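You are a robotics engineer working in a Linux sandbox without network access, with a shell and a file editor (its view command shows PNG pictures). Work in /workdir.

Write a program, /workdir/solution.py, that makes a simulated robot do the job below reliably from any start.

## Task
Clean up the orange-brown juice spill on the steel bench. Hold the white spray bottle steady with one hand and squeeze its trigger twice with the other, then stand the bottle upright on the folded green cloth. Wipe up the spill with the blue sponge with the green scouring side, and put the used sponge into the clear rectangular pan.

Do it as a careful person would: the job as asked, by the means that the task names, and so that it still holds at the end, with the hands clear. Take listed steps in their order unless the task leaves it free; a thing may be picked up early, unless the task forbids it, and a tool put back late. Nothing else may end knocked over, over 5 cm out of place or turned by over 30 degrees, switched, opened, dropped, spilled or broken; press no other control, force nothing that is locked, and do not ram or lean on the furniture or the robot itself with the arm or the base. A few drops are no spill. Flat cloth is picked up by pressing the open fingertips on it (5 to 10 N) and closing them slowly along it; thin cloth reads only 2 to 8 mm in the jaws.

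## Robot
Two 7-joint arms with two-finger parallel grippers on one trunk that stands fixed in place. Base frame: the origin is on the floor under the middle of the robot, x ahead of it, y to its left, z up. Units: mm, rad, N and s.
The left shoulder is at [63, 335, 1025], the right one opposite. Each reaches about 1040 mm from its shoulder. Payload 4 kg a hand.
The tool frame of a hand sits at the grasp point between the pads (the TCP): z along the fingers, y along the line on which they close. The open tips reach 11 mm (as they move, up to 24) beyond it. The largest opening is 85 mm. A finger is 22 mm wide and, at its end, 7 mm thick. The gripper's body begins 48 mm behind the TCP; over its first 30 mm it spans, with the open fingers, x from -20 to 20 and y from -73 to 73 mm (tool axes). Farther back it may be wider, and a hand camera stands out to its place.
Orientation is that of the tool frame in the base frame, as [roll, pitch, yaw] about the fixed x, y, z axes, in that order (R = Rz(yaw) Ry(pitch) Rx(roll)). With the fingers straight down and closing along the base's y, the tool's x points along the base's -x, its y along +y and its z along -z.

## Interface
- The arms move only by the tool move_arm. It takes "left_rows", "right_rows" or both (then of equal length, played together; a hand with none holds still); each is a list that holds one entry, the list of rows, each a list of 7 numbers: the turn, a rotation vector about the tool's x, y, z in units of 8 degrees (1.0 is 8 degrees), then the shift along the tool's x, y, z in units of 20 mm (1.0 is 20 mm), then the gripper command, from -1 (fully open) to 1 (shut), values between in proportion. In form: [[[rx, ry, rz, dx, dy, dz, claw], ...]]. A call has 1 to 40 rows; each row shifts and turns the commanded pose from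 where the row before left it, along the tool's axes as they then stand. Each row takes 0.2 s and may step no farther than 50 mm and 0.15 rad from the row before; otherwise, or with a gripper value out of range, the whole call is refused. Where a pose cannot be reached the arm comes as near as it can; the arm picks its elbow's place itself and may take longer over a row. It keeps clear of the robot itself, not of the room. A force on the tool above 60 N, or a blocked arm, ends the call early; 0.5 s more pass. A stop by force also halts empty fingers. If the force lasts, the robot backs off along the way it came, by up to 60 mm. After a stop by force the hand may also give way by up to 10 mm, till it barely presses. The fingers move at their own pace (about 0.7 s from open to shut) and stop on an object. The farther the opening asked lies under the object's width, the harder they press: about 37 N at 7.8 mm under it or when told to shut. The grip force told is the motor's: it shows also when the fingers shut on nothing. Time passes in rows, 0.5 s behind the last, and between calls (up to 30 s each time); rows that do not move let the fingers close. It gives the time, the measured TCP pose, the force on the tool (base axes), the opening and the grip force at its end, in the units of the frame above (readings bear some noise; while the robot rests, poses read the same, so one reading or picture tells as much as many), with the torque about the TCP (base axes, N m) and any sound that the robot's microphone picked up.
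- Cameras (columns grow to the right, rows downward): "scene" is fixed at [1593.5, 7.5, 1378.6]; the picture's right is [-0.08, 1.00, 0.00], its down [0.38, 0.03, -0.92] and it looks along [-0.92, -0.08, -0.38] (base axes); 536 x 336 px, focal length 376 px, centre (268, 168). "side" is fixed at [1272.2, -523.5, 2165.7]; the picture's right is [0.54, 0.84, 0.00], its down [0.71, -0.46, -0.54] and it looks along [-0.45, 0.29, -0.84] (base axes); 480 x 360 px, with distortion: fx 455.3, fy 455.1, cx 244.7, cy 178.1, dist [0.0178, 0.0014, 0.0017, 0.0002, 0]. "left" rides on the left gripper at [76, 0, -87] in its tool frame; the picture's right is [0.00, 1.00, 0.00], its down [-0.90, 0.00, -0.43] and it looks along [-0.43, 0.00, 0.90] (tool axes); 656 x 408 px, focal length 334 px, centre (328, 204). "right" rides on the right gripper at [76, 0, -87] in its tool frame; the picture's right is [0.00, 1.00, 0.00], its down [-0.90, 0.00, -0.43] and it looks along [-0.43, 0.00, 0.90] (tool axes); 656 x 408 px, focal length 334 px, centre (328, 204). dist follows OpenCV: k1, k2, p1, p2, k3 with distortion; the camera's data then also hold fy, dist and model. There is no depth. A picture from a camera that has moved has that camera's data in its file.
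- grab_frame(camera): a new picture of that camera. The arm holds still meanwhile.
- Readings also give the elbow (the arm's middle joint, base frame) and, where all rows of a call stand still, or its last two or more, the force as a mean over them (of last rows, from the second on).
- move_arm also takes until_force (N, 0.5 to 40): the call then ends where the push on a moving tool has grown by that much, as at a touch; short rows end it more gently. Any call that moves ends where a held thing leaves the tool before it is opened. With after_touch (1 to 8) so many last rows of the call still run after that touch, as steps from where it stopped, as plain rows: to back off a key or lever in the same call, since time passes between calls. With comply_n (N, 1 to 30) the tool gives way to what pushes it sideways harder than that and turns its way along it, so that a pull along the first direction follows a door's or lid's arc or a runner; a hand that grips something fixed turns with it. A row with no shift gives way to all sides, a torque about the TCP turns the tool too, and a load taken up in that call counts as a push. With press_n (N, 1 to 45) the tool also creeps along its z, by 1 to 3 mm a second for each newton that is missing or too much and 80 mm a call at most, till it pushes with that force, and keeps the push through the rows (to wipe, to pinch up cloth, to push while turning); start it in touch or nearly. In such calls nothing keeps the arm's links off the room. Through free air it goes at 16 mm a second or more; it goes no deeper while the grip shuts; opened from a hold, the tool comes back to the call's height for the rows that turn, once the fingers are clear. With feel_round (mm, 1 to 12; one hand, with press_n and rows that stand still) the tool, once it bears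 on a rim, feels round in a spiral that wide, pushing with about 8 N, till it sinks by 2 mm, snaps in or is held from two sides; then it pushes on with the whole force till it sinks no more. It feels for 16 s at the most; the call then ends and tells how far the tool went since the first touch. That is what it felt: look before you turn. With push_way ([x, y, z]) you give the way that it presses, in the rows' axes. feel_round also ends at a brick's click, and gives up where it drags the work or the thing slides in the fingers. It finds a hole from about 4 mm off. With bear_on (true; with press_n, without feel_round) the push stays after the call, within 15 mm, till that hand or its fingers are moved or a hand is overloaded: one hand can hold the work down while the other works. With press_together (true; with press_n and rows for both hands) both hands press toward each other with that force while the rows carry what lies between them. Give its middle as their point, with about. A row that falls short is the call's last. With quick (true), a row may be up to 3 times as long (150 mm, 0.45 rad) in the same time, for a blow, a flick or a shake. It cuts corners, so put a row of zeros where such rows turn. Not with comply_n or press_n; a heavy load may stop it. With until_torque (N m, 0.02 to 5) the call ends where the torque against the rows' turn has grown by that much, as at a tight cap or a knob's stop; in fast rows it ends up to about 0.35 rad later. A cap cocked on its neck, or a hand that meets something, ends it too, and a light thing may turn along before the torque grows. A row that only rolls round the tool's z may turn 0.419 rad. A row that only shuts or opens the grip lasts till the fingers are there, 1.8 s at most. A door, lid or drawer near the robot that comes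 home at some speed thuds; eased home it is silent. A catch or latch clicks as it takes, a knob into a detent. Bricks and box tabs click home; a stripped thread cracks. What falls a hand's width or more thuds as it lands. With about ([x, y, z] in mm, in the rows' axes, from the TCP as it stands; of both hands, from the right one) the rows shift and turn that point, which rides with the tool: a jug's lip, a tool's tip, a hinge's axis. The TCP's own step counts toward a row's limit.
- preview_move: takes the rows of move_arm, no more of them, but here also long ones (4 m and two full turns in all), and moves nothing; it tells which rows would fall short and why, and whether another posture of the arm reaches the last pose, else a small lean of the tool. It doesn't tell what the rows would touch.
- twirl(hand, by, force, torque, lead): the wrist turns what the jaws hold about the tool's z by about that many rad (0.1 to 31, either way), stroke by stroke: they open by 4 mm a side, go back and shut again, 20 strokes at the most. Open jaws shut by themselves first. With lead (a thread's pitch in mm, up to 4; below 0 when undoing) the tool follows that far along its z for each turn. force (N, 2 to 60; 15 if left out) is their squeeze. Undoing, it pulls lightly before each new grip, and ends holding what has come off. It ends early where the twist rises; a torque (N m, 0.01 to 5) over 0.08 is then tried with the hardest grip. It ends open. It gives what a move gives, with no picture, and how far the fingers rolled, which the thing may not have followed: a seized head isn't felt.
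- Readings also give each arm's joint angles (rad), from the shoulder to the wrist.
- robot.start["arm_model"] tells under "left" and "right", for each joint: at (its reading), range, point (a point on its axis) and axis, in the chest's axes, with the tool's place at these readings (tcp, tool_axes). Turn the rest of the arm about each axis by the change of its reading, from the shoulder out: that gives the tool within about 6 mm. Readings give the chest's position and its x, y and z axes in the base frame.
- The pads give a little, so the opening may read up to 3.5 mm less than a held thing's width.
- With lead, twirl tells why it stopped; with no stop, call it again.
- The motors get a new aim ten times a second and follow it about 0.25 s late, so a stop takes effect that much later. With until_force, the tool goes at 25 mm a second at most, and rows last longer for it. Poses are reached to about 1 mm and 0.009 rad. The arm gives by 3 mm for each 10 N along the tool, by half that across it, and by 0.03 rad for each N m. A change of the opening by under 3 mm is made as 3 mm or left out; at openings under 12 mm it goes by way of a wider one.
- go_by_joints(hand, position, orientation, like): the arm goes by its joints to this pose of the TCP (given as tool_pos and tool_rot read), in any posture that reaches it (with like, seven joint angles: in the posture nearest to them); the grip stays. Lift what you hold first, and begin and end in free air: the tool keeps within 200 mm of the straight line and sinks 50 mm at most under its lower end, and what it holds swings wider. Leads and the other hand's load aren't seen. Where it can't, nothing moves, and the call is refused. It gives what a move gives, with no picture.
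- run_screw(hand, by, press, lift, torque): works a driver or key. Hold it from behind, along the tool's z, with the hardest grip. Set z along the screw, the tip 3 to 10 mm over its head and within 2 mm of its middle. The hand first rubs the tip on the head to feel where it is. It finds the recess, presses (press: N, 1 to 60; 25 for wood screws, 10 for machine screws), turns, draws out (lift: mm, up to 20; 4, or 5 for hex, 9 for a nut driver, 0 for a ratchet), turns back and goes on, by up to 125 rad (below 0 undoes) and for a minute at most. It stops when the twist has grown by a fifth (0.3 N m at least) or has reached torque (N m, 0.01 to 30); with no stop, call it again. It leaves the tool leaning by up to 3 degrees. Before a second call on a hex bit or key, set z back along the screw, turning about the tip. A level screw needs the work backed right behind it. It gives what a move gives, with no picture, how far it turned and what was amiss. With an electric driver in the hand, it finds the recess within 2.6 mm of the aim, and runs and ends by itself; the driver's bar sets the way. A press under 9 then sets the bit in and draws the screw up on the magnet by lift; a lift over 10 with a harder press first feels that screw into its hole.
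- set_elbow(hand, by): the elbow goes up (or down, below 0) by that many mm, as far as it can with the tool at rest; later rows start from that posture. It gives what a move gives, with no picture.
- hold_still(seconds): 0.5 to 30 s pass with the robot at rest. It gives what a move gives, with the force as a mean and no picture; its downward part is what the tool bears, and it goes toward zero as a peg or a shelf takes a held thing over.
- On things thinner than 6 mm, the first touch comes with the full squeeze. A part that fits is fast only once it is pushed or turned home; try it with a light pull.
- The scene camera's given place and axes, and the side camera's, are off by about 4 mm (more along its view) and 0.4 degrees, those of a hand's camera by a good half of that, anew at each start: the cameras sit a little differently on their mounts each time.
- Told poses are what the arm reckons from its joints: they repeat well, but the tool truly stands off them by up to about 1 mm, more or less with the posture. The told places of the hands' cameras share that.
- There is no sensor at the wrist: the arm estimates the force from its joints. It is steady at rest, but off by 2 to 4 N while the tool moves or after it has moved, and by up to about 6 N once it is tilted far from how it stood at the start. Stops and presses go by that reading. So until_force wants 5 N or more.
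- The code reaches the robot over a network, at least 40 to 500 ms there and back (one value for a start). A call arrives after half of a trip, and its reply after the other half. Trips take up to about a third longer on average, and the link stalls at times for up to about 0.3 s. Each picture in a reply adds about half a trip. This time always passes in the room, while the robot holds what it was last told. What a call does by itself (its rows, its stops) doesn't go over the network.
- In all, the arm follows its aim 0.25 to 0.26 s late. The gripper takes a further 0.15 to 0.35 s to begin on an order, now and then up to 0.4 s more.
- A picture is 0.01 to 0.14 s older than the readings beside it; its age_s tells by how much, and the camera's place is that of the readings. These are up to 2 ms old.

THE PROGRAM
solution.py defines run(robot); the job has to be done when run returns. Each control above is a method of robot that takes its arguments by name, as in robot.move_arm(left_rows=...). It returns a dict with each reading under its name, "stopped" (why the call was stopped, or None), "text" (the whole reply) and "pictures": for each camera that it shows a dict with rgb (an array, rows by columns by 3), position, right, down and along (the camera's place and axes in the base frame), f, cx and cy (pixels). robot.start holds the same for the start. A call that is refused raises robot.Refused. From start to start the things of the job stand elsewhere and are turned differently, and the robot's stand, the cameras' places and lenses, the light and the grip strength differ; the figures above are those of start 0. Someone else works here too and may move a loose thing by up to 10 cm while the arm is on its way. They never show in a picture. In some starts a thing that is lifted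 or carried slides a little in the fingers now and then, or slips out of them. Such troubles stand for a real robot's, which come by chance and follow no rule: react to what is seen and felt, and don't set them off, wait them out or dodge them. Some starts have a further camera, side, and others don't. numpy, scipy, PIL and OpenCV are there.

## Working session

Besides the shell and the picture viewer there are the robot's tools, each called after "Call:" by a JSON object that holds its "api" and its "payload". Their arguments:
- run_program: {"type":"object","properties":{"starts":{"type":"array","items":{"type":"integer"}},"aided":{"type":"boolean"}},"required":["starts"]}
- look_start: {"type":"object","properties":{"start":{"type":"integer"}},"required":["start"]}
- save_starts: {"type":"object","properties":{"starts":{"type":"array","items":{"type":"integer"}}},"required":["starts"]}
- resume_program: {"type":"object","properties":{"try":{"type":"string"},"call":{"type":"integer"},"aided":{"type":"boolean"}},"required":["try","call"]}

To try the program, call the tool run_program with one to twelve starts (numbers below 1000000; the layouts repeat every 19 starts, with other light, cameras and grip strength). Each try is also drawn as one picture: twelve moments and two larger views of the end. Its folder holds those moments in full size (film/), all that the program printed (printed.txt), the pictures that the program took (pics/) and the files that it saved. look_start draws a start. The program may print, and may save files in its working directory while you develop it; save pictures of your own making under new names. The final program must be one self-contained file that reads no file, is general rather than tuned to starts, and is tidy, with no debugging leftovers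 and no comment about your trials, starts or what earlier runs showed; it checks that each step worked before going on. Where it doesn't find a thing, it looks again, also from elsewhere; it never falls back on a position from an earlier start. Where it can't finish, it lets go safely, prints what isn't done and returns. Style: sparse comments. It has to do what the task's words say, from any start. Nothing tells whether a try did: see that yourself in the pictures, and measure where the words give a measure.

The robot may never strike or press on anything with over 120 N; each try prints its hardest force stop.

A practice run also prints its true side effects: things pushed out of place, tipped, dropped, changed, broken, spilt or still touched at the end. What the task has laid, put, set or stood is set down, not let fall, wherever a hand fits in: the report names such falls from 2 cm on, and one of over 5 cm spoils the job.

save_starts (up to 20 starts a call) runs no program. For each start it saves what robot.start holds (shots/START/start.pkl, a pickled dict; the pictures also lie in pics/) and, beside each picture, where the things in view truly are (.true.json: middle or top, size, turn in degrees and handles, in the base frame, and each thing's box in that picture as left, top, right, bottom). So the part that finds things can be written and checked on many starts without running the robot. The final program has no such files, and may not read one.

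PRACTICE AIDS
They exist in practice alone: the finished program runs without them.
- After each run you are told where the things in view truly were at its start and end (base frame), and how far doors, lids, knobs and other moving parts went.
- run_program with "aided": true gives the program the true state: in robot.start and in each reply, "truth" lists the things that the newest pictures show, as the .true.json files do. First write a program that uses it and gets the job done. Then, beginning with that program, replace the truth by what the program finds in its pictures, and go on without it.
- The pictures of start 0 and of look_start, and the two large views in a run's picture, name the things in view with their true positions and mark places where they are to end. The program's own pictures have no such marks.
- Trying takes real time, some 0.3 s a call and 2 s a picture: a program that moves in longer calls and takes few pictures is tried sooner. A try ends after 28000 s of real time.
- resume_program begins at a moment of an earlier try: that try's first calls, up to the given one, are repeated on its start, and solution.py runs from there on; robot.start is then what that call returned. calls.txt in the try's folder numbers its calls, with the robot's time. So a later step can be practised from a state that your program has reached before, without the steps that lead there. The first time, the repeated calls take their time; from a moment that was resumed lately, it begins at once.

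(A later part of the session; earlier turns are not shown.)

```bash
cd /workdir && cat src/c_arm.py
```

```text
# ---------------------------------------------------------------- the arms

Box = namedtuple("Box", "pose low high")
Plan = namedtuple("Plan", "cost way joints note")
ROOM = [Box(np.eye(4), (480, -2000, 0), (2000, 2000, BENCH)), Box(np.eye(4), (-150, -500, 0), (200, 500, 760)),
        Box(np.eye(4), (-85, -35, 0), (-20, 35, 2000))]
CLUTTER = Box(np.eye(4), (520, -2000, 0), (2000, 2000, BENCH + 100))


class Trouble(Exception):
    """A step did not work."""


def box_of(pose, shape):
    return Box(pose, (-shape[0], -shape[1], 0), shape)


def boxes_of_bottle(pose):
    return [Box(pose, (-54, -29, 0), (54, 29, 125)), Box(pose, (-42, -22, 125), (58, 22, 271))]


def clearance(points, radii, boxes, balls=()):
    """The least gap between the obstacles and balls at points[..., n, 3]."""
    least = np.full(points.shape[:-1], np.inf)
    for box in boxes:
        local = apply(np.linalg.inv(box.pose), points)
        out = np.maximum(box.low - local, local - box.high)
        least = np.minimum(least, np.linalg.norm(np.maximum(out, 0), axis=-1) + np.minimum(out.max(-1), 0))
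    for ball in balls:
        least = np.minimum(least, np.linalg.norm(points - ball[:3], axis=-1) - ball[3])
    return (least - radii).min(-1)


def zyz_angles(M):
    a, b, c = math.atan2(M[1, 2], M[0, 2]), math.acos(np.clip(M[2, 2], -1, 1)), math.atan2(M[2, 1], -M[2, 0])
    return (a, b, c), (a - math.copysign(math.pi, a), -b, c - math.copysign(math.pi, c))


class Chain:
    """An arm's kinematics, for many postures at once."""

    LINK_RADII = np.array([55, 55, 55, 55, 50, 50, 50])

    def __init__(self, start, side):
        model = start["arm_model"][side]
        axes, origin = np.array(start["chest axes"]).T, np.array(start["chest position"])
        self.at = np.array(model["at"])
        self.low, self.high = np.array(model["range"]).T
        self.points = np.array(model["point"]) @ axes.T + origin
        self.axes = np.array([unit(axes @ a) for a in model["axis"]])
        self.tcp = axes @ model["tcp"] + origin
        self.rot = Rotation.from_matrix(axes @ np.array(model["tool_axes"]).T).as_matrix()
        self.skews = [np.cross(np.eye(3), a) for a in self.axes]
        tcp, _, P, A = (v[0] for v in self.forward(np.zeros((1, 7))))
        self.signs = np.sign(A.sum(1))
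        self.shoulder = P[1]
        self.upper, self.fore, self.hand = np.diff([P[1, 2], P[3, 2], P[5, 2], tcp[2]])

    def forward(self, q):
        """The tool's place and axes, and each joint's point and axis."""
        R, t = np.tile(np.eye(3), (len(q), 1, 1)), np.zeros((len(q), 3))
        P, A = np.empty((len(q), 7, 3)), np.empty((len(q), 7, 3))
        for i, K in enumerate(self.skews):
            d = (q[:, i] - self.at[i])[:, None, None]
            P[:, i], A[:, i] = R @ self.points[i] + t, R @ self.axes[i]
            R = R @ (np.eye(3) + np.sin(d) * K + (1 - np.cos(d)) * (K @ K))
            t = P[:, i] - R @ self.points[i]
        return R @ self.tcp + t, R @ self.rot, P, A

    def links(self, q):
        """Points along the upper arm and the forearm."""
        P = self.forward(q)[2]
        return np.stack([P[:, i] + t * (P[:, i + 2] - P[:, i]) for i in (1, 3) for t in (0.25, 0.5, 0.75, 1)], 1)[:, :7]

    def toward(self, q, T):
        """One least-motion step toward a pose, as the arm's own control takes it, and the error before it."""
        tcp, rot, P, A = self.forward(q)
        J = np.concatenate([np.cross(A, tcp[:, None] - P) / 1000, A], 2)
        E = T[:3, :3] @ rot.transpose(0, 2, 1)
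        error = np.hstack([(T[:3, 3] - tcp) / 1000, (E[:, [2, 0, 1], [1, 2, 0]] - E[:, [1, 2, 0], [2, 0, 1]]) / 2])
        w = np.linalg.solve(J.transpose(0, 2, 1) @ J + 1e-5 * np.eye(6), error[..., None])
        return q + (J @ w)[..., 0], np.linalg.norm(error, axis=1)

    def limbs(self, T):
        """The directions of the upper arm and the forearm for raised elbows that bring the tool to a pose."""
        wrist = T[:3, 3] - self.hand * T[:3, 2] - self.shoulder
        d, v = np.linalg.norm(wrist), unit(wrist)
        along = (self.upper ** 2 - self.fore ** 2 + d * d) / (2 * d)
        high, across = unit(UP - v * v[2]), math.sqrt(max(self.upper ** 2 - along ** 2, 1))
        swivel = np.radians(np.arange(-60, 61, 15))[:, None]
        elbows = v * along + across * (np.cos(swivel) * high + np.sin(swivel) * np.cross(v, high))
        return elbows / self.upper, (wrist - elbows) / self.fore

    def strain(self, T):
        """A quick measure of how near a pose lies to the arm's limits; infinite beyond them."""
        stretch = np.linalg.norm(T[:3, 3] - self.hand * T[:3, 2] - self.shoulder) / (self.upper + self.fore)
        if not 0.36 < stretch < 0.992:
            return np.inf
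        bend = math.acos(min((self.limbs(T)[1] @ T[:3, 2]).max(), 1))
        return 2 * ramp(stretch, 0.93, 0.99) + 2 * ramp(stretch, 0.5, 0.36) + (3 * ramp(bend, 1.45, 1.9) if bend < 1.9 else np.inf)

    def slack(self, q):
        return np.minimum(q - self.low, self.high - q).min(-1)

    def postures(self, T):
        """Postures with the elbow up that reach a pose."""
        found = []
        for u, f in zip(*self.limbs(T)):
            n = unit(np.cross(u, f))
            upper, fore = (np.column_stack([np.cross(n, w), n, w]) for w in (u, f))
            for a, b in itertools.product(zyz_angles(upper), zyz_angles(fore.T @ T[:3, :3] @ np.diag([-1, -1, 1]))):
                found.append(np.array([*a, math.acos(min(u @ f, 1)), *b]) * self.signs)
        q = np.array(found)
        for _ in range(5):
            q, error = self.toward(q, T)
        return q[(error < 2e-3) & (self.slack(q) > 0.1)]

    def track(self, q, poses):
        """The joint paths on which the postures would follow the poses, and their worst errors."""
        path, worst = [q], np.zeros(len(q))
        for T in poses:
            q, error = self.toward(self.toward(q, T)[0], T)
            worst = np.maximum(worst, error)
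            path.append(q)
        return np.stack(path, 1), worst


class Link:
    """The robot and its latest readings."""

    def __init__(self, robot):
        self.robot, self.readings = robot, robot.start

    def call(self, name, **arguments):
        try:
            reply = getattr(self.robot, name)(**arguments)
        except self.robot.Refused as refusal:
            raise Trouble(f"{name} was refused: {refusal}") from refusal
        self.readings = {**self.readings, **reply}
        return reply


class Arm:
    def __init__(self, link, side):
        self.link, self.side, self.other = link, side, None
        self.chain = Chain(link.readings, side)
        self.out = 1 if side == "left" else -1
        self.claw = -1.0
        self.held, self.hold = None, None       # the name of what it holds, and its pose in the tool frame

    def read(self, name):
        return self.link.readings[f"{self.side}_{name}"]

    @property
    def pose(self):
        T = shift(*self.read("tool_pos"))
        T[:3, :3] = Rotation.from_euler("xyz", self.read("tool_rot")).as_matrix()
        return T

    @property
    def joints(self):
        return np.array(self.read("joint angles"))

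    @property
    def opening(self):
        return self.read("gripper_width")

    def balls(self):
        """Balls that cover the arm and its hand as they stand."""
        links = np.column_stack([self.chain.links(self.joints[None])[0], Chain.LINK_RADII])
        return np.vstack([placed(self.pose, hand_balls(self.opening)), links])

    def play(self, rows, **options):
        """Runs rows; returns why they were stopped, or None."""
        for i in range(0, len(rows), 40):
            chunk = [[float(v) for v in row] for row in rows[i:i + 40]]
            stopped = self.link.call("move_arm", **{f"{self.side}_rows": [chunk]}, **options)["stopped"]
            if stopped:
                return stopped
        return None

    def follow(self, way, step=35, angle=6, **options):
        """Goes along straight lines through the way; returns why it was stopped, or None."""
        poses = [self.pose]
        poses += in_steps(poses + list(way), step, angle)
        rows = [[*np.degrees(turn_between(A, B)) / 8, *(np.linalg.inv(A) @ B)[:3, 3] / 20, self.claw]
                for A, B in zip(poses, poses[1:])]
        return self.play(rows, **options)

    def move(self, *way, **options):
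        stopped = self.follow(way, **options)
        distance, angle = gap(self.pose, way[-1])
        if not stopped and (distance > 3 or angle > 2):
            stopped = self.follow(way[-1:], **options)
            distance, angle = gap(self.pose, way[-1])
        if stopped or distance > 8 or angle > 4:
            raise Trouble(f"the {self.side} hand did not arrive: {stopped or 'it fell short'}")

    def grip(self, opening):
        """Sets the fingers; returns the reply."""
        self.claw = float(np.clip(1 - 2 * opening / 85, -1, 1))
        return self.link.call("move_arm", **{f"{self.side}_rows": [[[0, 0, 0, 0, 0, 0, self.claw]]]})

    def effort(self, way, boxes, opening=85):
        """A quick measure of how awkward poses are; infinite where the hand cannot get to them."""
        strain = 0
        for T in way:
            strain = max(strain, self.chain.strain(T))
            if np.isinf(strain):
                return strain
        hand = hand_balls(opening)
        room = clearance(np.array([apply(T, hand[:, :3]) for T in way]), hand[:, 3], ROOM[1:] + boxes).min()
        return strain + 2 * ramp(room, 25, 0) if room > 0 else np.inf

    def plan(self, choices, boxes, opening=None, here=False):
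        """The cheapest of the choices (cost, way, note) with a posture to begin it in, or None.

        With here, the way is joined from the present pose and posture.
        """
        hand = hand_balls(self.opening if opening is None else opening)
        others = self.other.balls()
        best = None
        for base, way, note in sorted(choices, key=lambda c: c[0])[:40]:
            if best and base >= best.cost - 0.5:
                break
            if np.isinf(base) or any(np.isinf(self.chain.strain(T)) for T in way):
                continue
            poses = [self.pose if here else way[0]]
            poses += in_steps(poses + list(way), 30, 5)
            points = np.array([apply(T, hand[:, :3]) for T in poses[1:]])
            room = clearance(points, hand[:, 3], ROOM[1:] + boxes, others).min()
            q = self.joints[None] if here else self.chain.postures(way[0])
            if room < 0 or not len(q):
                continue
            path, error = self.chain.track(q, poses[1:])
            links = self.chain.links(path.reshape(-1, 7)).reshape(len(q), -1, 7, 3)
            link_room = clearance(links, Chain.LINK_RADII, ROOM + boxes, others).min(1)
            slack = self.chain.slack(path[:, 1:]).min(1)
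            jerk = np.abs(np.diff(path, axis=1)).max((1, 2))
            elbow = links[:, :, 3]
            cost = (base + 2 * ramp(room, 20, 0) + 2 * ramp(link_room, 70, 0) + 4 * ramp(slack, 0.45, 0)
                    + 5 * np.maximum(jerk - 0.15, 0) + ramp(elbow[..., 2].min(1), 1200, 1000)
                    + ramp((self.out * elbow[..., 1]).min(1), 200, 0) + 0.15 * np.abs(q - self.joints).sum(1))
            cost[(error > 0.02) | (slack < 0.06) | (jerk > 0.5) | (link_room < 5)] = np.inf
            if cost.min() < (best.cost if best else np.inf):
                best = Plan(cost.min(), list(way), None if here else q[cost.argmin()], note)
        return best

    def joint_room(self, postures, boxes):
        """The gap to the obstacles at each of the postures."""
        hand = hand_balls(self.opening)
        tcp, rot = self.chain.forward(postures)[:2]
        points = np.hstack([hand[:, :3] @ rot.transpose(0, 2, 1) + tcp[:, None], self.chain.links(postures)])
        return clearance(points, np.r_[hand[:, 3], Chain.LINK_RADII], ROOM + boxes + [CLUTTER], self.other.balls())

    def joint_route(self, goal, boxes):
        """Postures that lead to the goal through free air; detours raise the upper arm and straighten the elbow."""
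        start = self.joints
        wanted = min(45, self.joint_room(np.array([start, goal]), boxes).min() - 2)

        def lifted(q, by, open_by):
            return q - np.array([0, by * np.sign(math.cos(q[2])), 0, open_by, 0, 0, 0])

        routes = [[goal]]
        for by, open_by in ((0.15, 0), (0.3, 0), (0.15, 0.3), (0.5, 0), (0.4, 0.4), (0, -0.5), (0.5, -0.4)):
            routes += [[lifted((start + goal) / 2, by, open_by), goal],
                       [lifted(start, by, open_by), lifted(goal, by, open_by), goal]]
        best = (-np.inf, None)
        for route in routes:
            if self.chain.slack(np.array(route)).min() > 0.05:
                path = np.vstack([np.linspace(a, b, 30) for a, b in zip([start] + route, route)])
                room = self.joint_room(path, boxes).min()
                if room >= wanted:
                    return route
                best = max(best, (room, route), key=lambda r: r[0])
        if best[0] < 10:
            raise Trouble(f"there is no free way for the {self.side} arm")
        return best[1]

    def hop(self, goal):
        """Goes to a posture, in pieces so short that the tool keeps near a straight line in each."""
        tcp, rot = self.chain.forward(np.linspace(self.joints, goal, 11))[:2]
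        line = np.linspace(tcp[0], tcp[-1], 11)
        if np.linalg.norm(tcp - line, axis=1).max() > 110 or tcp[:, 2].min() < line[:, 2].min() - 30:
            self.hop((self.joints + goal) / 2)
            self.hop(goal)
            return
        stopped = self.link.call("go_by_joints", hand=self.side, position=tcp[-1].tolist(), like=goal.tolist(),
                                 orientation=Rotation.from_matrix(rot[-1]).as_euler("xyz").tolist())["stopped"]
        if stopped:
            raise Trouble(f"the {self.side} arm was stopped: {stopped}")

    def begin(self, plan, boxes):
        """Goes to the plan's first pose, in its posture."""
        if plan.joints is None:
            self.move(plan.way[0])
        else:
            for q in self.joint_route(plan.joints, boxes):
                self.hop(q)

    def go(self, choices, boxes):
        """Goes through free air to the best of the poses (cost, pose)."""
        choices = [(cost, [T], None) for cost, T in choices]
        plan, straight = self.plan(choices, boxes), self.plan(choices, boxes, here=True)
        if straight and (not plan or straight.cost < plan.cost + 0.5):
            plan = straight
        if not plan:
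            raise Trouble(f"the {self.side} hand cannot get where it should")
        self.begin(plan, boxes)
```

```bash
cd /workdir && sed -n 1,420p src/d_job.py
```

```text
# ---------------------------------------------------------------- the job

SHAPES = {"sponge": SPONGE, "cloth": CLOTH, "pan": PAN}
LEAST_SCORE = {"bottle": 0.15, "sponge": 0.4, "cloth": 0.45, "pan": 0.25}
CARRY = 50                      # a carried thing's height over the bench: it clears the sponge and the cloth
BEHIND, STEEP, IN_FRONT = tool(-13, 0, 85, 0, 15), tool(-15, 0, 85, 0, 23), yaw(180) @ tool(-13, 0, 85, 0, 12)
SPONGE_GRIP, SPONGE_FREE = 44, 65
STATIONS = [(650, 280, 1200, 0, 65), (470, 380, 1200, -45, 15), (500, 230, 1250, 0, 35), (600, 480, 1200, 10, 55),
            (700, 200, 1220, -15, 50)]
Errand = namedtuple("Errand", "grip target")
POSTS = [(470, 380, 1200), (540, 430, 1220), (600, 340, 1250), (420, 480, 1250)]


def heading_of(T):
    """The heading of a tool pose with its camera on top."""
    return bearing(T[:3, 0] + T[:3, 2])


def standing(x, y, heading, height=0):
    return shift(x, y, BENCH + height) @ yaw(heading)


def bottle_approach(arm, grasp):
    """Two poses to look from and the grasp, beginning as far off as the arm comfortably can."""
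    ways = [[raised(backed(grasp, first), up), backed(grasp, second), grasp]
            for first, up, second in ((140, 120, 100), (110, 70, 100), (78, 85, 78))]
    return min(enumerate(ways), key=lambda w: 0.5 * w[0] + max(map(arm.chain.strain, w[1][:2])))[1]


def sponge_approach(grasp):
    return [raised(backed(grasp, 70), 70), raised(grasp, 50), grasp]


def sponge_grip(lean, skew=0, cant=0):
    """The tool in the sponge's frame: leaning along it, turned off its length, and leaning sideways."""
    return yaw(skew) @ shift(0, 0, 34 - abs(cant) / 5) @ roll(cant) @ tool(0, 0, 0, 0, 90 - lean)


def swung(A, B):
    """The way from one tool pose to another that turns through the forward headings."""
    middle = shift(*(A[:3, 3] + B[:3, 3]) / 2) @ yaw((heading_of(B) - heading_of(A)) / 2) @ shift(*-A[:3, 3]) @ A
    return [A, middle, B]


def pinch_way(bottle, height=202):
    """The trigger hand's way to where its fingers lie round the neck and the trigger."""
    pinch = bottle @ tool(15, 0, height, 90, 0)
    return [backed(pinch, 170), backed(pinch, 90), pinch]


def cheapest(choices, count):
    return sorted((c for c in choices if np.isfinite(c[0])), key=lambda c: c[0])[:count]


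def best_plan(plans):
    return min(((arm, plan) for arm, plan in plans if plan), key=lambda p: p[1].cost, default=(None, None))


class Job:
    def __init__(self, robot):
        self.link = Link(robot)
        self.left, self.right = self.arms = Arm(self.link, "left"), Arm(self.link, "right")
        self.left.other, self.right.other = self.right, self.left
        self.seen, self.views, self.spill = {}, [], None
        self.squeezes, self.wiped = 0, False

    # ------------------------------------------------------------ where things are

    def where(self, name):
        return next((arm.pose @ arm.hold for arm in self.arms if arm.held == name), self.seen.get(name))

    def boxes(self, *but):
        boxes = [box_of(self.where(name), shape) for name, shape in SHAPES.items() if name in self.seen and name not in but]
        if "bottle" not in self.seen:
            return boxes + [Box(np.eye(4), (540, -200, 0), (1100, 750, BENCH + 290))]
        return boxes + ([] if "bottle" in but else boxes_of_bottle(self.where("bottle")))

    def look(self, *arms):
        blinds = [placed(self.where("bottle"), BOTTLE_BALLS)] if "bottle" in self.seen else []
        views = []
        for arm in arms or self.arms:
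            picture = self.link.call("grab_frame", camera=arm.side)["pictures"][arm.side]
            views.append(View(picture, np.vstack([arm.balls(), arm.other.balls()]), np.vstack([arm.other.balls(), *blinds])))
        return views

    def find(self, name, views, near=None):
        """The thing's pose, anywhere or around an earlier pose, or None."""
        place = None if near is None else near[:2, 3]
        if name == "bottle":
            score, pose = (0, None) if near is None else refit_bottle(views, near, ON_BENCH)
            if score < 2 * LEAST_SCORE[name] or gap(pose, near)[0] > 10:
                score, pose = max((score, pose), find_bottle(views, self.rests(), place), key=lambda f: f[0])
        elif name == "pan":
            score, pose = find_pan(views, place)
        else:
            score, pose = find_slab(views, SHAPES[name], lambda v: v.green, place)
        if score < LEAST_SCORE[name]:
            return None
        if near is not None and name != "bottle":
            turns = range(0, 360, 90 if name == "cloth" else 180)
            pose = min((pose @ yaw(a) for a in turns), key=lambda T: gap(T, near)[1])
        return pose

    def rests(self):
        return [standing(0, 0, 0)] + ([standing(0, 0, 0, CLOTH[2])] if self.squeezes else [])

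    def survey(self):
        """Finds everything afresh, looking from more places while something is missing."""
        self.views, found = [], {}
        for count, (x, y, z, heading, dip) in enumerate(STATIONS):
            for arm in self.arms:
                arm.grip(0)
                arm.go([(0, tool(x, arm.out * y, z, arm.out * heading, dip))], self.boxes())
            self.views += self.look()
            if count == 0:
                continue
            for name in LEAST_SCORE:
                if found.get(name) is None:
                    found[name] = self.find(name, self.views)
            if self.spill is None:
                self.spill = find_spill(self.views)
            missing = [name for name, pose in found.items() if pose is None] + ["spill"] * (self.spill is None)
            if not missing:
                self.seen = found
                return
        raise Trouble("could not find the " + " and the ".join(missing))

    def relocate(self, name):
        """Looks at a thing again; tells whether it still lies as it did."""
        before = self.seen[name]
        pose = self.find(name, self.look(), before)
        if pose is None:
            raise Trouble(f"the {name} is not where it was")
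        self.seen[name] = pose
        distance, angle = gap(pose, before)
        return distance < 14 and angle < 12

    def watch(self, arm, name):
        """Takes a hand out of the way, with its camera on a thing."""
        choices = []
        for cost, (x, y, z) in enumerate(POSTS):
            d = self.where(name)[:3, 3] + 80 * UP - (x, arm.out * y, z + 80)
            dip = math.degrees(math.atan2(-d[2], math.hypot(d[0], d[1]))) - 18
            choices.append((cost, tool(x, arm.out * y, z, bearing(d), dip)))
        arm.go(choices, self.boxes())

    def free_spots(self, name):
        """Places where the thing may be set down: where it is, and bare steel in line with the spill."""
        middle = self.spill.mean(0)
        grid = Grid((middle[0] - 60, middle[0] + 21), (middle[1] + 120, 520), BENCH, 40)
        disc = np.array([[(x, y, 0) for x in range(-60, 61, 12) for y in range(-60, 61, 12) if math.hypot(x, y) < 62]])
        spots = [self.where(name)[:2, 3]]
        for point in grid.points.reshape(-1, 3):
            bare = np.max([v.sample(np.float32(v.plain), point + disc) for v in self.views], 0).mean()
            if bare > 0.93 and clearance(point[None] + 10 * UP, 80, self.boxes(name)) > 0:
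                spots.append(point[:2])
        return spots

    # ------------------------------------------------------------ handling

    def set_down(self, arm, target, force):
        """Lowers the load toward the tool's target pose until it bears on something; tells whether it does."""
        for _ in range(3):
            stopped = arm.follow([raised(target, -10)], step=4, until_force=force)
            self.check_hold(arm)
            if not stopped or arm.pose[2, 3] < target[2, 3] + 12:
                break
        return bool(stopped)

    def check_hold(self, arm):
        force = arm.read("grasp_force")
        if not (48 < arm.opening < 66 and force > 10 if arm.held == "bottle" else force > 1.5):
            name = arm.held
            self.seen[name], arm.held = arm.pose @ arm.hold, None
            raise Trouble(f"the {name} is not in the hand")

    def carry(self, arm, *way):
        try:
            arm.move(*way, step=22, angle=4)
        finally:
            self.check_hold(arm)

    def let_go(self, arm, opening=85):
        """Opens the hand round a thing that stands, and draws back."""
        name, pose = arm.held, arm.pose @ arm.hold
        arm.grip(opening)
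        arm.held = None
        height = CLOTH[2] if name == "bottle" and pose[2, 3] > BENCH + CLOTH[2] / 2 else 0
        self.seen[name] = standing(*pose[:2, 3], bearing(pose[:3, 0]), height)
        if name == "bottle":
            arm.move(*bottle_approach(arm, arm.pose)[1::-1], step=18)
        else:
            arm.move(raised(arm.pose, 45), step=12)

    def take(self, arm, name, plan):
        """Goes in along the plan's first poses and grips; gives up, with False, if the thing has been moved."""
        planned = np.linalg.inv(self.seen[name])
        arm.grip(85)
        arm.begin(plan, self.boxes())
        for stage in (1, 2):
            if not self.relocate(name):
                arm.move(plan.way[0])
                return False
            arm.move(self.seen[name] @ planned @ plan.way[stage], step=15)
        arm.grip(0 if name == "bottle" else SPONGE_GRIP)
        arm.held, arm.hold = name, np.linalg.inv(plan.note.grip)
        self.check_hold(arm)
        self.carry(arm, raised(arm.pose, CARRY))
        return True

    def shift_to(self, arm, target):
        """Carries the load to a pose on the bench and leaves it there."""
        name = arm.held
        end = target @ np.linalg.inv(arm.hold)
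        self.carry(arm, *swung(arm.pose, raised(end, CARRY))[1:])
        self.set_down(arm, end, 8 if name == "bottle" else 5)
        self.let_go(arm)
        if name == "sponge":
            arm.move(sponge_approach(end)[0])
        self.relocate(name)

    def run_errand(self, arm, name, plan):
        """Takes the thing, and moves it if the plan has a place for it; tells whether it is now in the hand."""
        if not plan:
            raise Trouble(f"the {name} is out of reach")
        self.watch(arm.other, name)
        if self.take(arm, name, plan) and plan.note.target is not None:
            self.shift_to(arm, plan.note.target)
            self.watch(arm, name)
        return arm.held == name

    # ------------------------------------------------------------ the bottle

    def aims(self, grip):
        """Ways (cost, upright tool pose, tilted tool pose) to point the nozzle at the spill."""
        choices, boxes = [], self.boxes("bottle")
        for heading, tilt in itertools.product(range(-95, -40, 10), (45, 38)):
            bottle = shift(0, 0, CARRY + 54 * math.sin(math.radians(tilt))) @ yaw(heading) @ pitch(tilt)
            nozzle = apply(bottle, NOZZLE)
            hit = nozzle - bottle[:3, 0] * nozzle[2] / bottle[2, 0]
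            bottle = shift(*(self.spill.mean(0) - hit[:2]), BENCH) @ bottle
            way = [standing(*bottle[:2, 3], heading, CARRY + 6) @ grip, bottle @ grip]
            cost = abs(heading + 85) / 15 + (45 - tilt) / 10
            choices.append((cost + self.left.effort(way, boxes) + self.right.effort(pinch_way(bottle), boxes), way))
        return cheapest(choices, 12)

    def stands(self, grip):
        """Ways (cost, tool poses) to stand the bottle in the middle of the cloth and draw back."""
        choices = []
        for heading in range(-90, 46, 15):
            down = standing(*self.seen["cloth"][:2, 3], heading, CLOTH[2]) @ grip
            way = [raised(down, CARRY - CLOTH[2]), *bottle_approach(self.left, down)[::-1]]
            choices.append((abs(heading + 45) / 60 + self.left.effort(way, self.boxes("bottle")), way))
        return cheapest(choices, 12)

    def plan_spraying(self):
        boxes, way = self.boxes("bottle"), bottle_approach(self.left, self.seen["bottle"] @ BEHIND)
        aims, stands, effort = self.aims(BEHIND), self.stands(BEHIND), self.left.effort(way, boxes)
        choices = [(effort + aim_cost - aims[0][0] + stand_cost - stands[0][0],
                    way + swung(raised(way[-1], CARRY), aim[0]) + aim[::-1] + stand, Errand(BEHIND, None))
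                   for (aim_cost, aim), (stand_cost, stand) in itertools.product(aims[:3], stands[:3])]
        return self.left.plan(choices, boxes, 85)

    def plan_turning(self):
        """An arm and its plan to turn and shift the bottle so that the left hand can take it from behind."""
        bottle, boxes = self.seen["bottle"], self.boxes("bottle")
        kinds = [(0, self.left, BEHIND), (3, self.left, STEEP), (4, self.right, BEHIND), (5, self.right, STEEP),
                 (6, self.right, IN_FRONT), (8, self.left, IN_FRONT)]
        targets = [standing(*spot, heading) for spot in self.free_spots("bottle") for heading in range(-180, 180, 15)]
        efforts = np.array([[arm.effort([backed(T @ grip, 100), T @ grip], boxes) for T in targets] for _, arm, grip in kinds])
        afterwards = (2 * efforts + [[rank] for rank, _, _ in kinds]).min(0)
        afterwards += [gap(T, bottle)[0] / 300 + gap(T, bottle)[1] / 200 for T in targets]
        plans = []
        for (_, arm, grip), effort in zip(kinds, efforts):
            way, choices = bottle_approach(arm, bottle @ grip), []
            for cost, target in cheapest(zip(arm.effort(way, boxes) + effort + afterwards, targets), 12):
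                back = bottle_approach(arm, target @ grip)[::-1]
                choices.append((cost, way + swung(raised(way[-1], CARRY), raised(back[0], CARRY)) + back, Errand(grip, target)))
            plans.append((arm, arm.plan(choices, boxes, 85)))
        return best_plan(plans)

    def take_bottle(self):
        for _ in range(6):
            arm, plan = self.left, self.plan_spraying()
            if not plan or plan.cost > 8:
                turner, turning = self.plan_turning()
                if turning and (not plan or turning.cost + 5 < plan.cost):
                    arm, plan = turner, turning
            if self.run_errand(arm, "bottle", plan):
                return
        raise Trouble("the bottle could not be taken from behind")

    def refit_held_bottle(self):
        quality, pose = refit_bottle(self.look(self.right), self.where("bottle"), IN_HAND)
        if quality < LEAST_SCORE["bottle"]:
            raise Trouble("the bottle does not sit in the hand as it should")
        self.left.hold = np.linalg.inv(self.left.pose) @ pose

    def squeeze(self):
        """One stroke of the trigger; the hand follows the middle of the pinch, so that the bottle stays still."""
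        arm = self.right
        stroke = [[0, 0, 0, 0, -0.05, 0, 1 - 2 * width / 85] for width in np.linspace(63, 47, 7)]
        arm.grip(67)
        arm.play(stroke + [[0, 0, 0, 0, 0, 0, 1 - 2 * 38 / 85]] * 4)
        full = "click" in self.link.readings["text"] or (42 < arm.opening < 50.5 and arm.read("grasp_force") > 10)
        arm.play([[0, 0, 0, 0, -row[4], 0, row[6]] for row in stroke[::-1]])
        arm.grip(85)
        return full

    def spray(self):
        left, right = self.arms
        aims = [(cost, swung(left.pose, way[0])[1:] + way[1:], None) for cost, way in self.aims(np.linalg.inv(left.hold))]
        aim = left.plan(aims, self.boxes("bottle"), here=True)
        if not aim:
            raise Trouble("the bottle cannot be aimed at the spill")
        self.carry(left, *aim.way)
        plan = right.plan([(0, pinch_way(self.where("bottle")), None)], self.boxes("bottle"), 85)
        if not plan:
            raise Trouble("the trigger is out of reach")
        right.grip(85)
        right.begin(plan, self.boxes())
        self.refit_held_bottle()
        for height in (202, 202, 198, 205, 196):
            if self.squeezes >= 2:
                break
            right.move(pinch_way(self.where("bottle"))[1], step=20)
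            self.refit_held_bottle()
            self.check_hold(left)
            right.move(*pinch_way(self.where("bottle"), height)[1:], step=15)
            self.squeezes += self.squeeze()
            right.move(backed(right.pose, 90), step=15)
        right.move(backed(right.pose, 80))
        self.refit_held_bottle()
        self.watch(right, "cloth")
        if self.squeezes < 2:
            raise Trouble("the trigger did not give")

    def upright(self, arm):
        """The tool's pose in which the held bottle stands upright at the carrying height."""
        bottle = self.where("bottle")
        return standing(*bottle[:2, 3], bearing(bottle[:3, 0]), CARRY + 6) @ np.linalg.inv(arm.hold)

    def stand_bottle(self):
        arm = self.left
        self.carry(arm, self.upright(arm))
        self.relocate("cloth")
        for _ in range(4):
            stands = [(cost, swung(arm.pose, way[0])[1:] + way[1:], None) for cost, way in self.stands(np.linalg.inv(arm.hold))]
            plan = arm.plan(stands, self.boxes("bottle"), here=True)
            if not plan:
                raise Trouble("the cloth is out of reach")
            self.carry(arm, *plan.way[:2])
            if self.relocate("cloth"):
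                if not self.set_down(arm, plan.way[2], 8):
                    raise Trouble("the cloth was not felt under the bottle")
                self.let_go(arm)
                self.relocate("bottle")
                self.watch(arm, "sponge")
                self.relocate("cloth")
                return
        raise Trouble("the cloth does not keep still")

    def bottle_stands(self):
        foot = np.linalg.inv(self.seen["cloth"]) @ self.seen["bottle"]
        return np.abs(foot[:2, 3]).max() < 35 and foot[2, 2] > 0.98

    def use_bottle(self):
        self.take_bottle()
        if self.squeezes < 2:
            self.spray()
        self.stand_bottle()

    # ------------------------------------------------------------ the sponge

    def wipes(self, wet, grip):
        """Ways (cost, tool poses) to take the sponge round the wet points and inward over them."""
        choices, boxes = [], self.boxes("sponge")
        balls = np.vstack([SPONGE_BALLS, placed(grip, hand_balls(SPONGE_GRIP))])
        turns = np.radians(np.arange(180, 1261, 30))
        spiral = np.column_stack([np.cos(turns), np.sin(turns)]) * np.minimum(1, np.linspace(2, 0, len(turns)))[:, None]
        for heading in range(-60, 76, 15):
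            local = apply(yaw(-heading), np.column_stack([wet, np.zeros(len(wet))]))[:, :2]
            middle, half = (local.max(0) + local.min(0)) / 2, np.maximum(np.ptp(local, axis=0) / 2 - (16, 4), 18)
            way, cramped = [], 0
            for offset in spiral * half:
                for share in np.linspace(1, 0, 6):
                    sponge = standing(0, 0, heading) @ shift(*(middle + share * offset), 0)
                    if clearance(apply(sponge, balls[:, :3]), balls[:, 3], boxes) > 5:
                        break
                way.append(sponge @ grip)
                cramped += (1 - share) / 2
            choices.append((abs(heading - 15) / 60 + cramped + self.right.effort(way[:12], boxes, SPONGE_GRIP), way))
        return cheapest(choices, 10)

    def entries(self, grip):
        """Ways (cost, tool poses) to set the sponge on the pan's floor with room to open the fingers."""
        choices, pan = [], self.seen["pan"]
        to_pan, hold, outline = np.linalg.inv(pan), np.linalg.inv(grip), hand_outline(SPONGE_FREE)
        corners = np.array([(x, y, 0) for x in (-SPONGE[0], SPONGE[0]) for y in (-SPONGE[1], SPONGE[1])])
        for heading, tilt, cant, ahead in itertools.product(range(-90, 91, 10), range(-20, 11, 5), (0, -8, 8), (0, 6, 12)):
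            sponge = standing(*pan[:2, 3], heading) @ shift(ahead, 0, 0) @ roll(cant) @ pitch(-tilt)
            sponge = raised(sponge, BENCH + 4 - apply(sponge, corners)[:, 2].min())
            down = sponge @ grip
            room = min(room_in_pan(apply(to_pan @ down, outline)), room_in_pan(apply(to_pan @ sponge, corners)) + 10)
            if room > 2:
                way = [raised(down, PAN[2] + 20), down]
                cost = 6 * ramp(room, 14, 2) + abs(tilt) / 15 + abs(cant) / 10 + abs(heading) / 120
                choices.append((cost + self.right.chain.strain(way[0]), way))
        return cheapest(choices, 20)

    def plan_wiping(self):
        choices, boxes = [], self.boxes("sponge")
        for lean in (20, 27, 34):
            hold = sponge_grip(lean)
            wipes, entries = self.wipes(self.spill, hold), self.entries(hold)
            for (wipe_cost, wipe), (entry_cost, entry) in zip(wipes[:1], entries):
                for end, skew in itertools.product((0, 180), (0, -8, 8, -15, 15)):
                    grip = sponge_grip(lean, end + skew)
```

```bash
cd /workdir && sed -n '421,$p' src/d_job.py; cat dev/spy.py
```

```text
                    way = sponge_approach(self.seen["sponge"] @ grip)
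                    cost = wipe_cost + entry_cost + abs(skew) / 10 + self.right.effort(way, boxes)
                    rest = swung(raised(way[-1], CARRY), raised(wipe[0], CARRY)) + wipe[:12:3] + [raised(wipe[0], 130), entry[0]]
                    choices.append((cost, way + rest, Errand(hold, None)))
        return self.right.plan(choices, boxes, 65)

    def plan_fetching(self):
        """An arm and its plan to bring the sponge to where the right hand takes it easily."""
        sponge, boxes = self.seen["sponge"], self.boxes("sponge")
        targets = [standing(*spot, heading) for spot in self.free_spots("sponge") for heading in range(-30, 61, 15)]
        targets = cheapest(((self.right.effort(sponge_approach(T @ sponge_grip(20)), boxes) + gap(T, sponge)[0] / 300, T)
                            for T in targets), 40)
        plans = []
        for arm in self.arms:
            grips, choices = [], []
            for lean, end, skew, cant in itertools.product((25, 35, 45), (0, 180), (0, -10, 10, -18, 18), (0, -8, 8, -15, 15)):
                grip = sponge_grip(lean, end + skew, cant)
                cost = lean / 30 + abs(skew) / 10 + abs(cant) / 6 + arm.effort(sponge_approach(sponge @ grip), boxes)
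                grips.append((cost, grip, sponge_grip(lean)))
            for (cost, grip, hold), (target_cost, target) in itertools.product(cheapest(grips, 5), targets):
                way, back = sponge_approach(sponge @ grip), sponge_approach(target @ hold)[::-1]
                rest = swung(raised(way[-1], CARRY), raised(back[0], CARRY)) + back
                choices.append((cost + target_cost + arm.effort(back, boxes), way + rest, Errand(hold, target)))
            plans.append((arm, arm.plan(choices, boxes, 85)))
        return best_plan(plans)

    def take_sponge(self):
        for _ in range(6):
            arm, plan = self.right, self.plan_wiping()
            if not plan:
                arm, plan = self.plan_fetching()
            if self.run_errand(arm, "sponge", plan):
                return
        raise Trouble("the sponge could not be taken")

    def wipe(self):
        arm, wet = self.right, self.spill
        for _ in range(5):
            self.relocate("pan")
            wipes = [(cost, swung(arm.pose, raised(way[0], CARRY))[1:] + way, None)
                     for cost, way in self.wipes(wet, np.linalg.inv(arm.hold))]
            plan = arm.plan(wipes, self.boxes("sponge"), here=True)
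            if not plan:
                raise Trouble("the spill is out of reach")
            self.carry(arm, *plan.way[:2])
            self.set_down(arm, raised(plan.way[2], 6), 5)
            sunk = arm.pose[2, 3] - plan.way[2][2, 3]
            stopped = arm.follow([raised(T, sunk) for T in plan.way[3:]], step=20, press_n=7,
                                 push_way=(-arm.pose[2, :3]).tolist())
            self.check_hold(arm)
            self.carry(arm, raised(arm.pose, CARRY))
            if stopped:
                raise Trouble(f"the wiping was stopped: {stopped}")
            wet = self.traces()
            if not len(wet):
                self.wiped = True
                return
        raise Trouble("some juice is left on the bench")

    def traces(self):
        """What is left of the spill, seen from over its near side."""
        arm = self.right
        sponge = standing(*self.spill.mean(0), bearing(self.where("sponge")[:3, 0]), 130) @ shift(-110, 0, 0)
        self.carry(arm, raised(arm.pose, 80), sponge @ np.linalg.inv(arm.hold))
        return find_traces(self.look(arm), self.spill)[0]

    def stow_sponge(self):
        arm = self.right
        self.relocate("pan")
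        for _ in range(4):
            rise = max(0, BENCH + 165 - arm.pose[2, 3])
            entries = [(cost, swung(raised(arm.pose, rise), way[0]) + way[1:], None)
                       for cost, way in self.entries(np.linalg.inv(arm.hold))]
            plan = arm.plan(entries, self.boxes("sponge", "pan"), here=True)
            if not plan:
                raise Trouble("the pan is out of reach")
            self.carry(arm, *plan.way[:3])
            before = self.seen["pan"]
            if self.relocate("pan"):
                down = shift(*(self.seen["pan"] - before)[:3, 3]) @ plan.way[3]
                self.carry(arm, raised(down, PAN[2] + 20))
                self.set_down(arm, down, 5)
                self.let_go(arm, SPONGE_FREE)
                arm.grip(35)
                arm.move(raised(down, PAN[2] + 20), step=15)
                self.watch(arm, "pan")
                self.relocate("pan")
                self.relocate("sponge")
                return
        raise Trouble("the pan does not keep still")

    def sponge_stowed(self):
        return np.abs((np.linalg.inv(self.seen["pan"]) @ self.seen["sponge"])[:2, 3]).max() < 45

    def use_sponge(self):
        self.take_sponge()
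        if not self.wiped:
            self.wipe()
        self.stow_sponge()

    # ------------------------------------------------------------ the whole

    def undone(self):
        """The steps that remain: what they are, and what does them."""
        if not self.seen:
            return [("finding the things, and all after it", self.survey)]
        steps = [(self.squeezes >= 2, "squeezing the trigger twice", self.use_bottle),
                 (self.bottle_stands(), "standing the bottle on the cloth", self.use_bottle),
                 (self.wiped, "wiping up the spill", self.use_sponge),
                 (self.sponge_stowed(), "putting the sponge into the pan", self.use_sponge)]
        return [(words, step) for done, words, step in steps if not done]

    def free_hands(self):
        """Sets down what the hands hold and draws them back."""
        for arm in (self.right, self.left):
            if arm.held:
                name = arm.held
                if name == "bottle":
                    self.carry(arm, self.upright(arm))
                thing = self.where(name)
                spot = min(self.free_spots(name)[1:], key=lambda s: np.linalg.norm(s - thing[:2, 3]))
                self.shift_to(arm, standing(*spot, bearing(thing[:3, 0])))
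            if arm.pose[2, 3] < BENCH + 300:
                arm.grip(85)
                arm.follow([backed(arm.pose, 110), raised(backed(arm.pose, 110), 60)], step=18)

    def work(self):
        muddled = False
        for _ in range(12):
            try:
                if muddled:
                    self.free_hands()
                    self.survey()
                muddled = False
                if not self.undone():
                    print("The job is done.")
                    return
                self.undone()[0][1]()
            except Trouble as trouble:
                print(f"Trouble: {trouble}.")
                muddled = True
        try:
            self.free_hands()
        except Trouble as trouble:
            print(f"Trouble: {trouble}.")
        print("Not done: " + "; ".join(words for words, _ in self.undone()) + ".")


def run(robot):
    Job(robot).work()


import builtins, pickle, time, traceback
np.set_printoptions(precision=1, suppress=True, linewidth=200)
LOG = open('log.txt', 'w')
def log(*a): builtins.print(*a, file=LOG, flush=True)
def print(*a): log('PRINT', *a); builtins.print(*a)
NAMES = {'spray bottle': 'bottle', 'sponge': 'sponge', 'folded cleaning cloth': 'cloth', 'returns pan': 'pan'}
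TRUE, RAW, NV, CALLS = {}, {}, [0], [0]
def true_pose(k, t):
    if k == 'sponge':
        C = np.array(t['corners'])[:, :2]; e = max([C[1]-C[0], C[2]-C[1]], key=np.linalg.norm)
        return shift(*t['centre'][:2], t['centre'][2]-16) @ yaw(bearing(e))
    if k == 'bottle':
        return shift(*t['centre']) @ yaw(t['yaw']+180) @ pitch(t['tilt']) @ shift(-1.5, 0, -135)
    return shift(*t['centre'][:2], t['foot_top_z'][0]) @ yaw(t['yaw'])
_call = Link.call
def call(self, name, **k):
    CALLS[0] += 1
    try: r = _call(self, name, **k)
    except Trouble as e: log('  !! refused', e); raise
    o = ''
    for t in r.get('truth') or []:
        n = NAMES.get(t['name'])
        if n:
            if n in RAW and np.linalg.norm(np.array(t['centre'])-RAW[n]['centre']) > 1.5: o += f" | {n} {t['centre']} y{t.get('yaw')} t{t.get('tilt')}"
            RAW[n] = t; TRUE[n] = true_pose(n, t)
    heard = [l for l in r['text'].split('\n') if l.startswith('heard')]
    h = k.get('hand') or k.get('camera') or ('left' if 'left_rows' in k else 'right'); R = self.readings
    n = len((k.get(h+'_rows') or [[]])[0])
    if name != 'grab_frame' or o or heard:
        log(f"  {CALLS[0]} t{R['t']} {name[:2]}{n or ''} {h[0]} {np.round(R[h+'_tool_pos']).astype(int)} F{np.round(R[h+'_contact_force']).astype(int)} w{R[h+'_gripper_width']} g{R[h+'_grasp_force']}{o}", *heard, (r['stopped'] or '')[:150])
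    return r
Link.call = call
_init = View.__init__
def init(self, picture, hands, blinds):
    _init(self, picture, hands, blinds); self.id = NV[0]; NV[0] += 1
    pickle.dump(dict(picture={**picture, 'rgb': cv2.imencode('.png', np.asarray(picture['rgb']))[1]}, hands=hands, blinds=blinds, true=dict(TRUE), raw=dict(RAW)), open(f'v{self.id:03d}.pkl', 'wb'))
View.__init__ = init
def errs(n, T):
    if T is None: return 'NONE'
    if n not in TRUE: return f'at {T[:3,3]} {bearing(T[:3,0]):.0f}'
    per = dict(bottle=360, cloth=90).get(n, 180); U = TRUE[n]
    return f"at {T[:3,3]} {bearing(T[:3,0]):.0f} err {np.linalg.norm((T-U)[:2,3]):.1f} {(bearing(T[:3,0])-bearing(U[:3,0])+per/2)%per-per/2:.1f}"
FINDS = []
def spied(fname, nameof):
    f = globals()[fname]
    def g(views, *a, **k):
        t = time.process_time(); r = f(views, *a, **k); n = nameof(a)
        if fname == 'refit_bottle' and DEPTH[0]: return r
        log(f"    SEE {fname} {n} v{[v.id for v in views]} q{r[0]:.2f} {errs(n, r[1])} ({time.process_time()-t:.1f}s)")
        FINDS.append((fname, n, [v.id for v in views], [x for x in a if isinstance(x, (np.ndarray, type(None)))], r)); pickle.dump(FINDS, open('finds.pkl', 'wb'))
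        return r
    globals()[fname] = g
DEPTH = [0]
_fb = find_bottle
def find_bottle(*a, **k):
    DEPTH[0] += 1
    try: return _fb(*a, **k)
    finally: DEPTH[0] -= 1
spied('find_bottle', lambda a: 'bottle'); spied('refit_bottle', lambda a: 'bottle'); spied('find_pan', lambda a: 'pan')
spied('find_slab', lambda a: 'sponge' if a[0] == SPONGE else 'cloth')
_fs, _ft = find_spill, find_traces
def find_spill(views):
    s = _fs(views); log('    SEE spill', None if s is None else (s.mean(0), np.ptp(s, axis=0))); pickle.dump(s, open('spill.pkl', 'wb')); return s
def find_traces(views, spill):
    s = _ft(views, spill); log('    SEE traces', [v.id for v in views], len(s[0]), s[0].mean(0) if len(s[0]) else '', f'seen {s[1]:.2f}'); return s
def traced(n):
    f = getattr(Job, n)
    def g(self, *a, **k):
        log('>', n, *[x.side if isinstance(x, Arm) else x for x in a if isinstance(x, (str, Arm))]); r = f(self, *a, **k)
        p = r[1] if isinstance(r, tuple) and len(r) == 2 else r
        if n.startswith('plan'): log('   plan cost', p and round(p.cost, 1))
        return r
    setattr(Job, n, g)
for n in 'survey take shift_to plan_spraying plan_turning plan_wiping plan_fetching spray squeeze stand_bottle wipe stow_sponge free_hands let_go set_down stand_up_bottle'.split():
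    if hasattr(Job, n): traced(n)
_run = run
def run(robot):
    try: _run(robot)
    except Exception: log(traceback.format_exc()); raise
```

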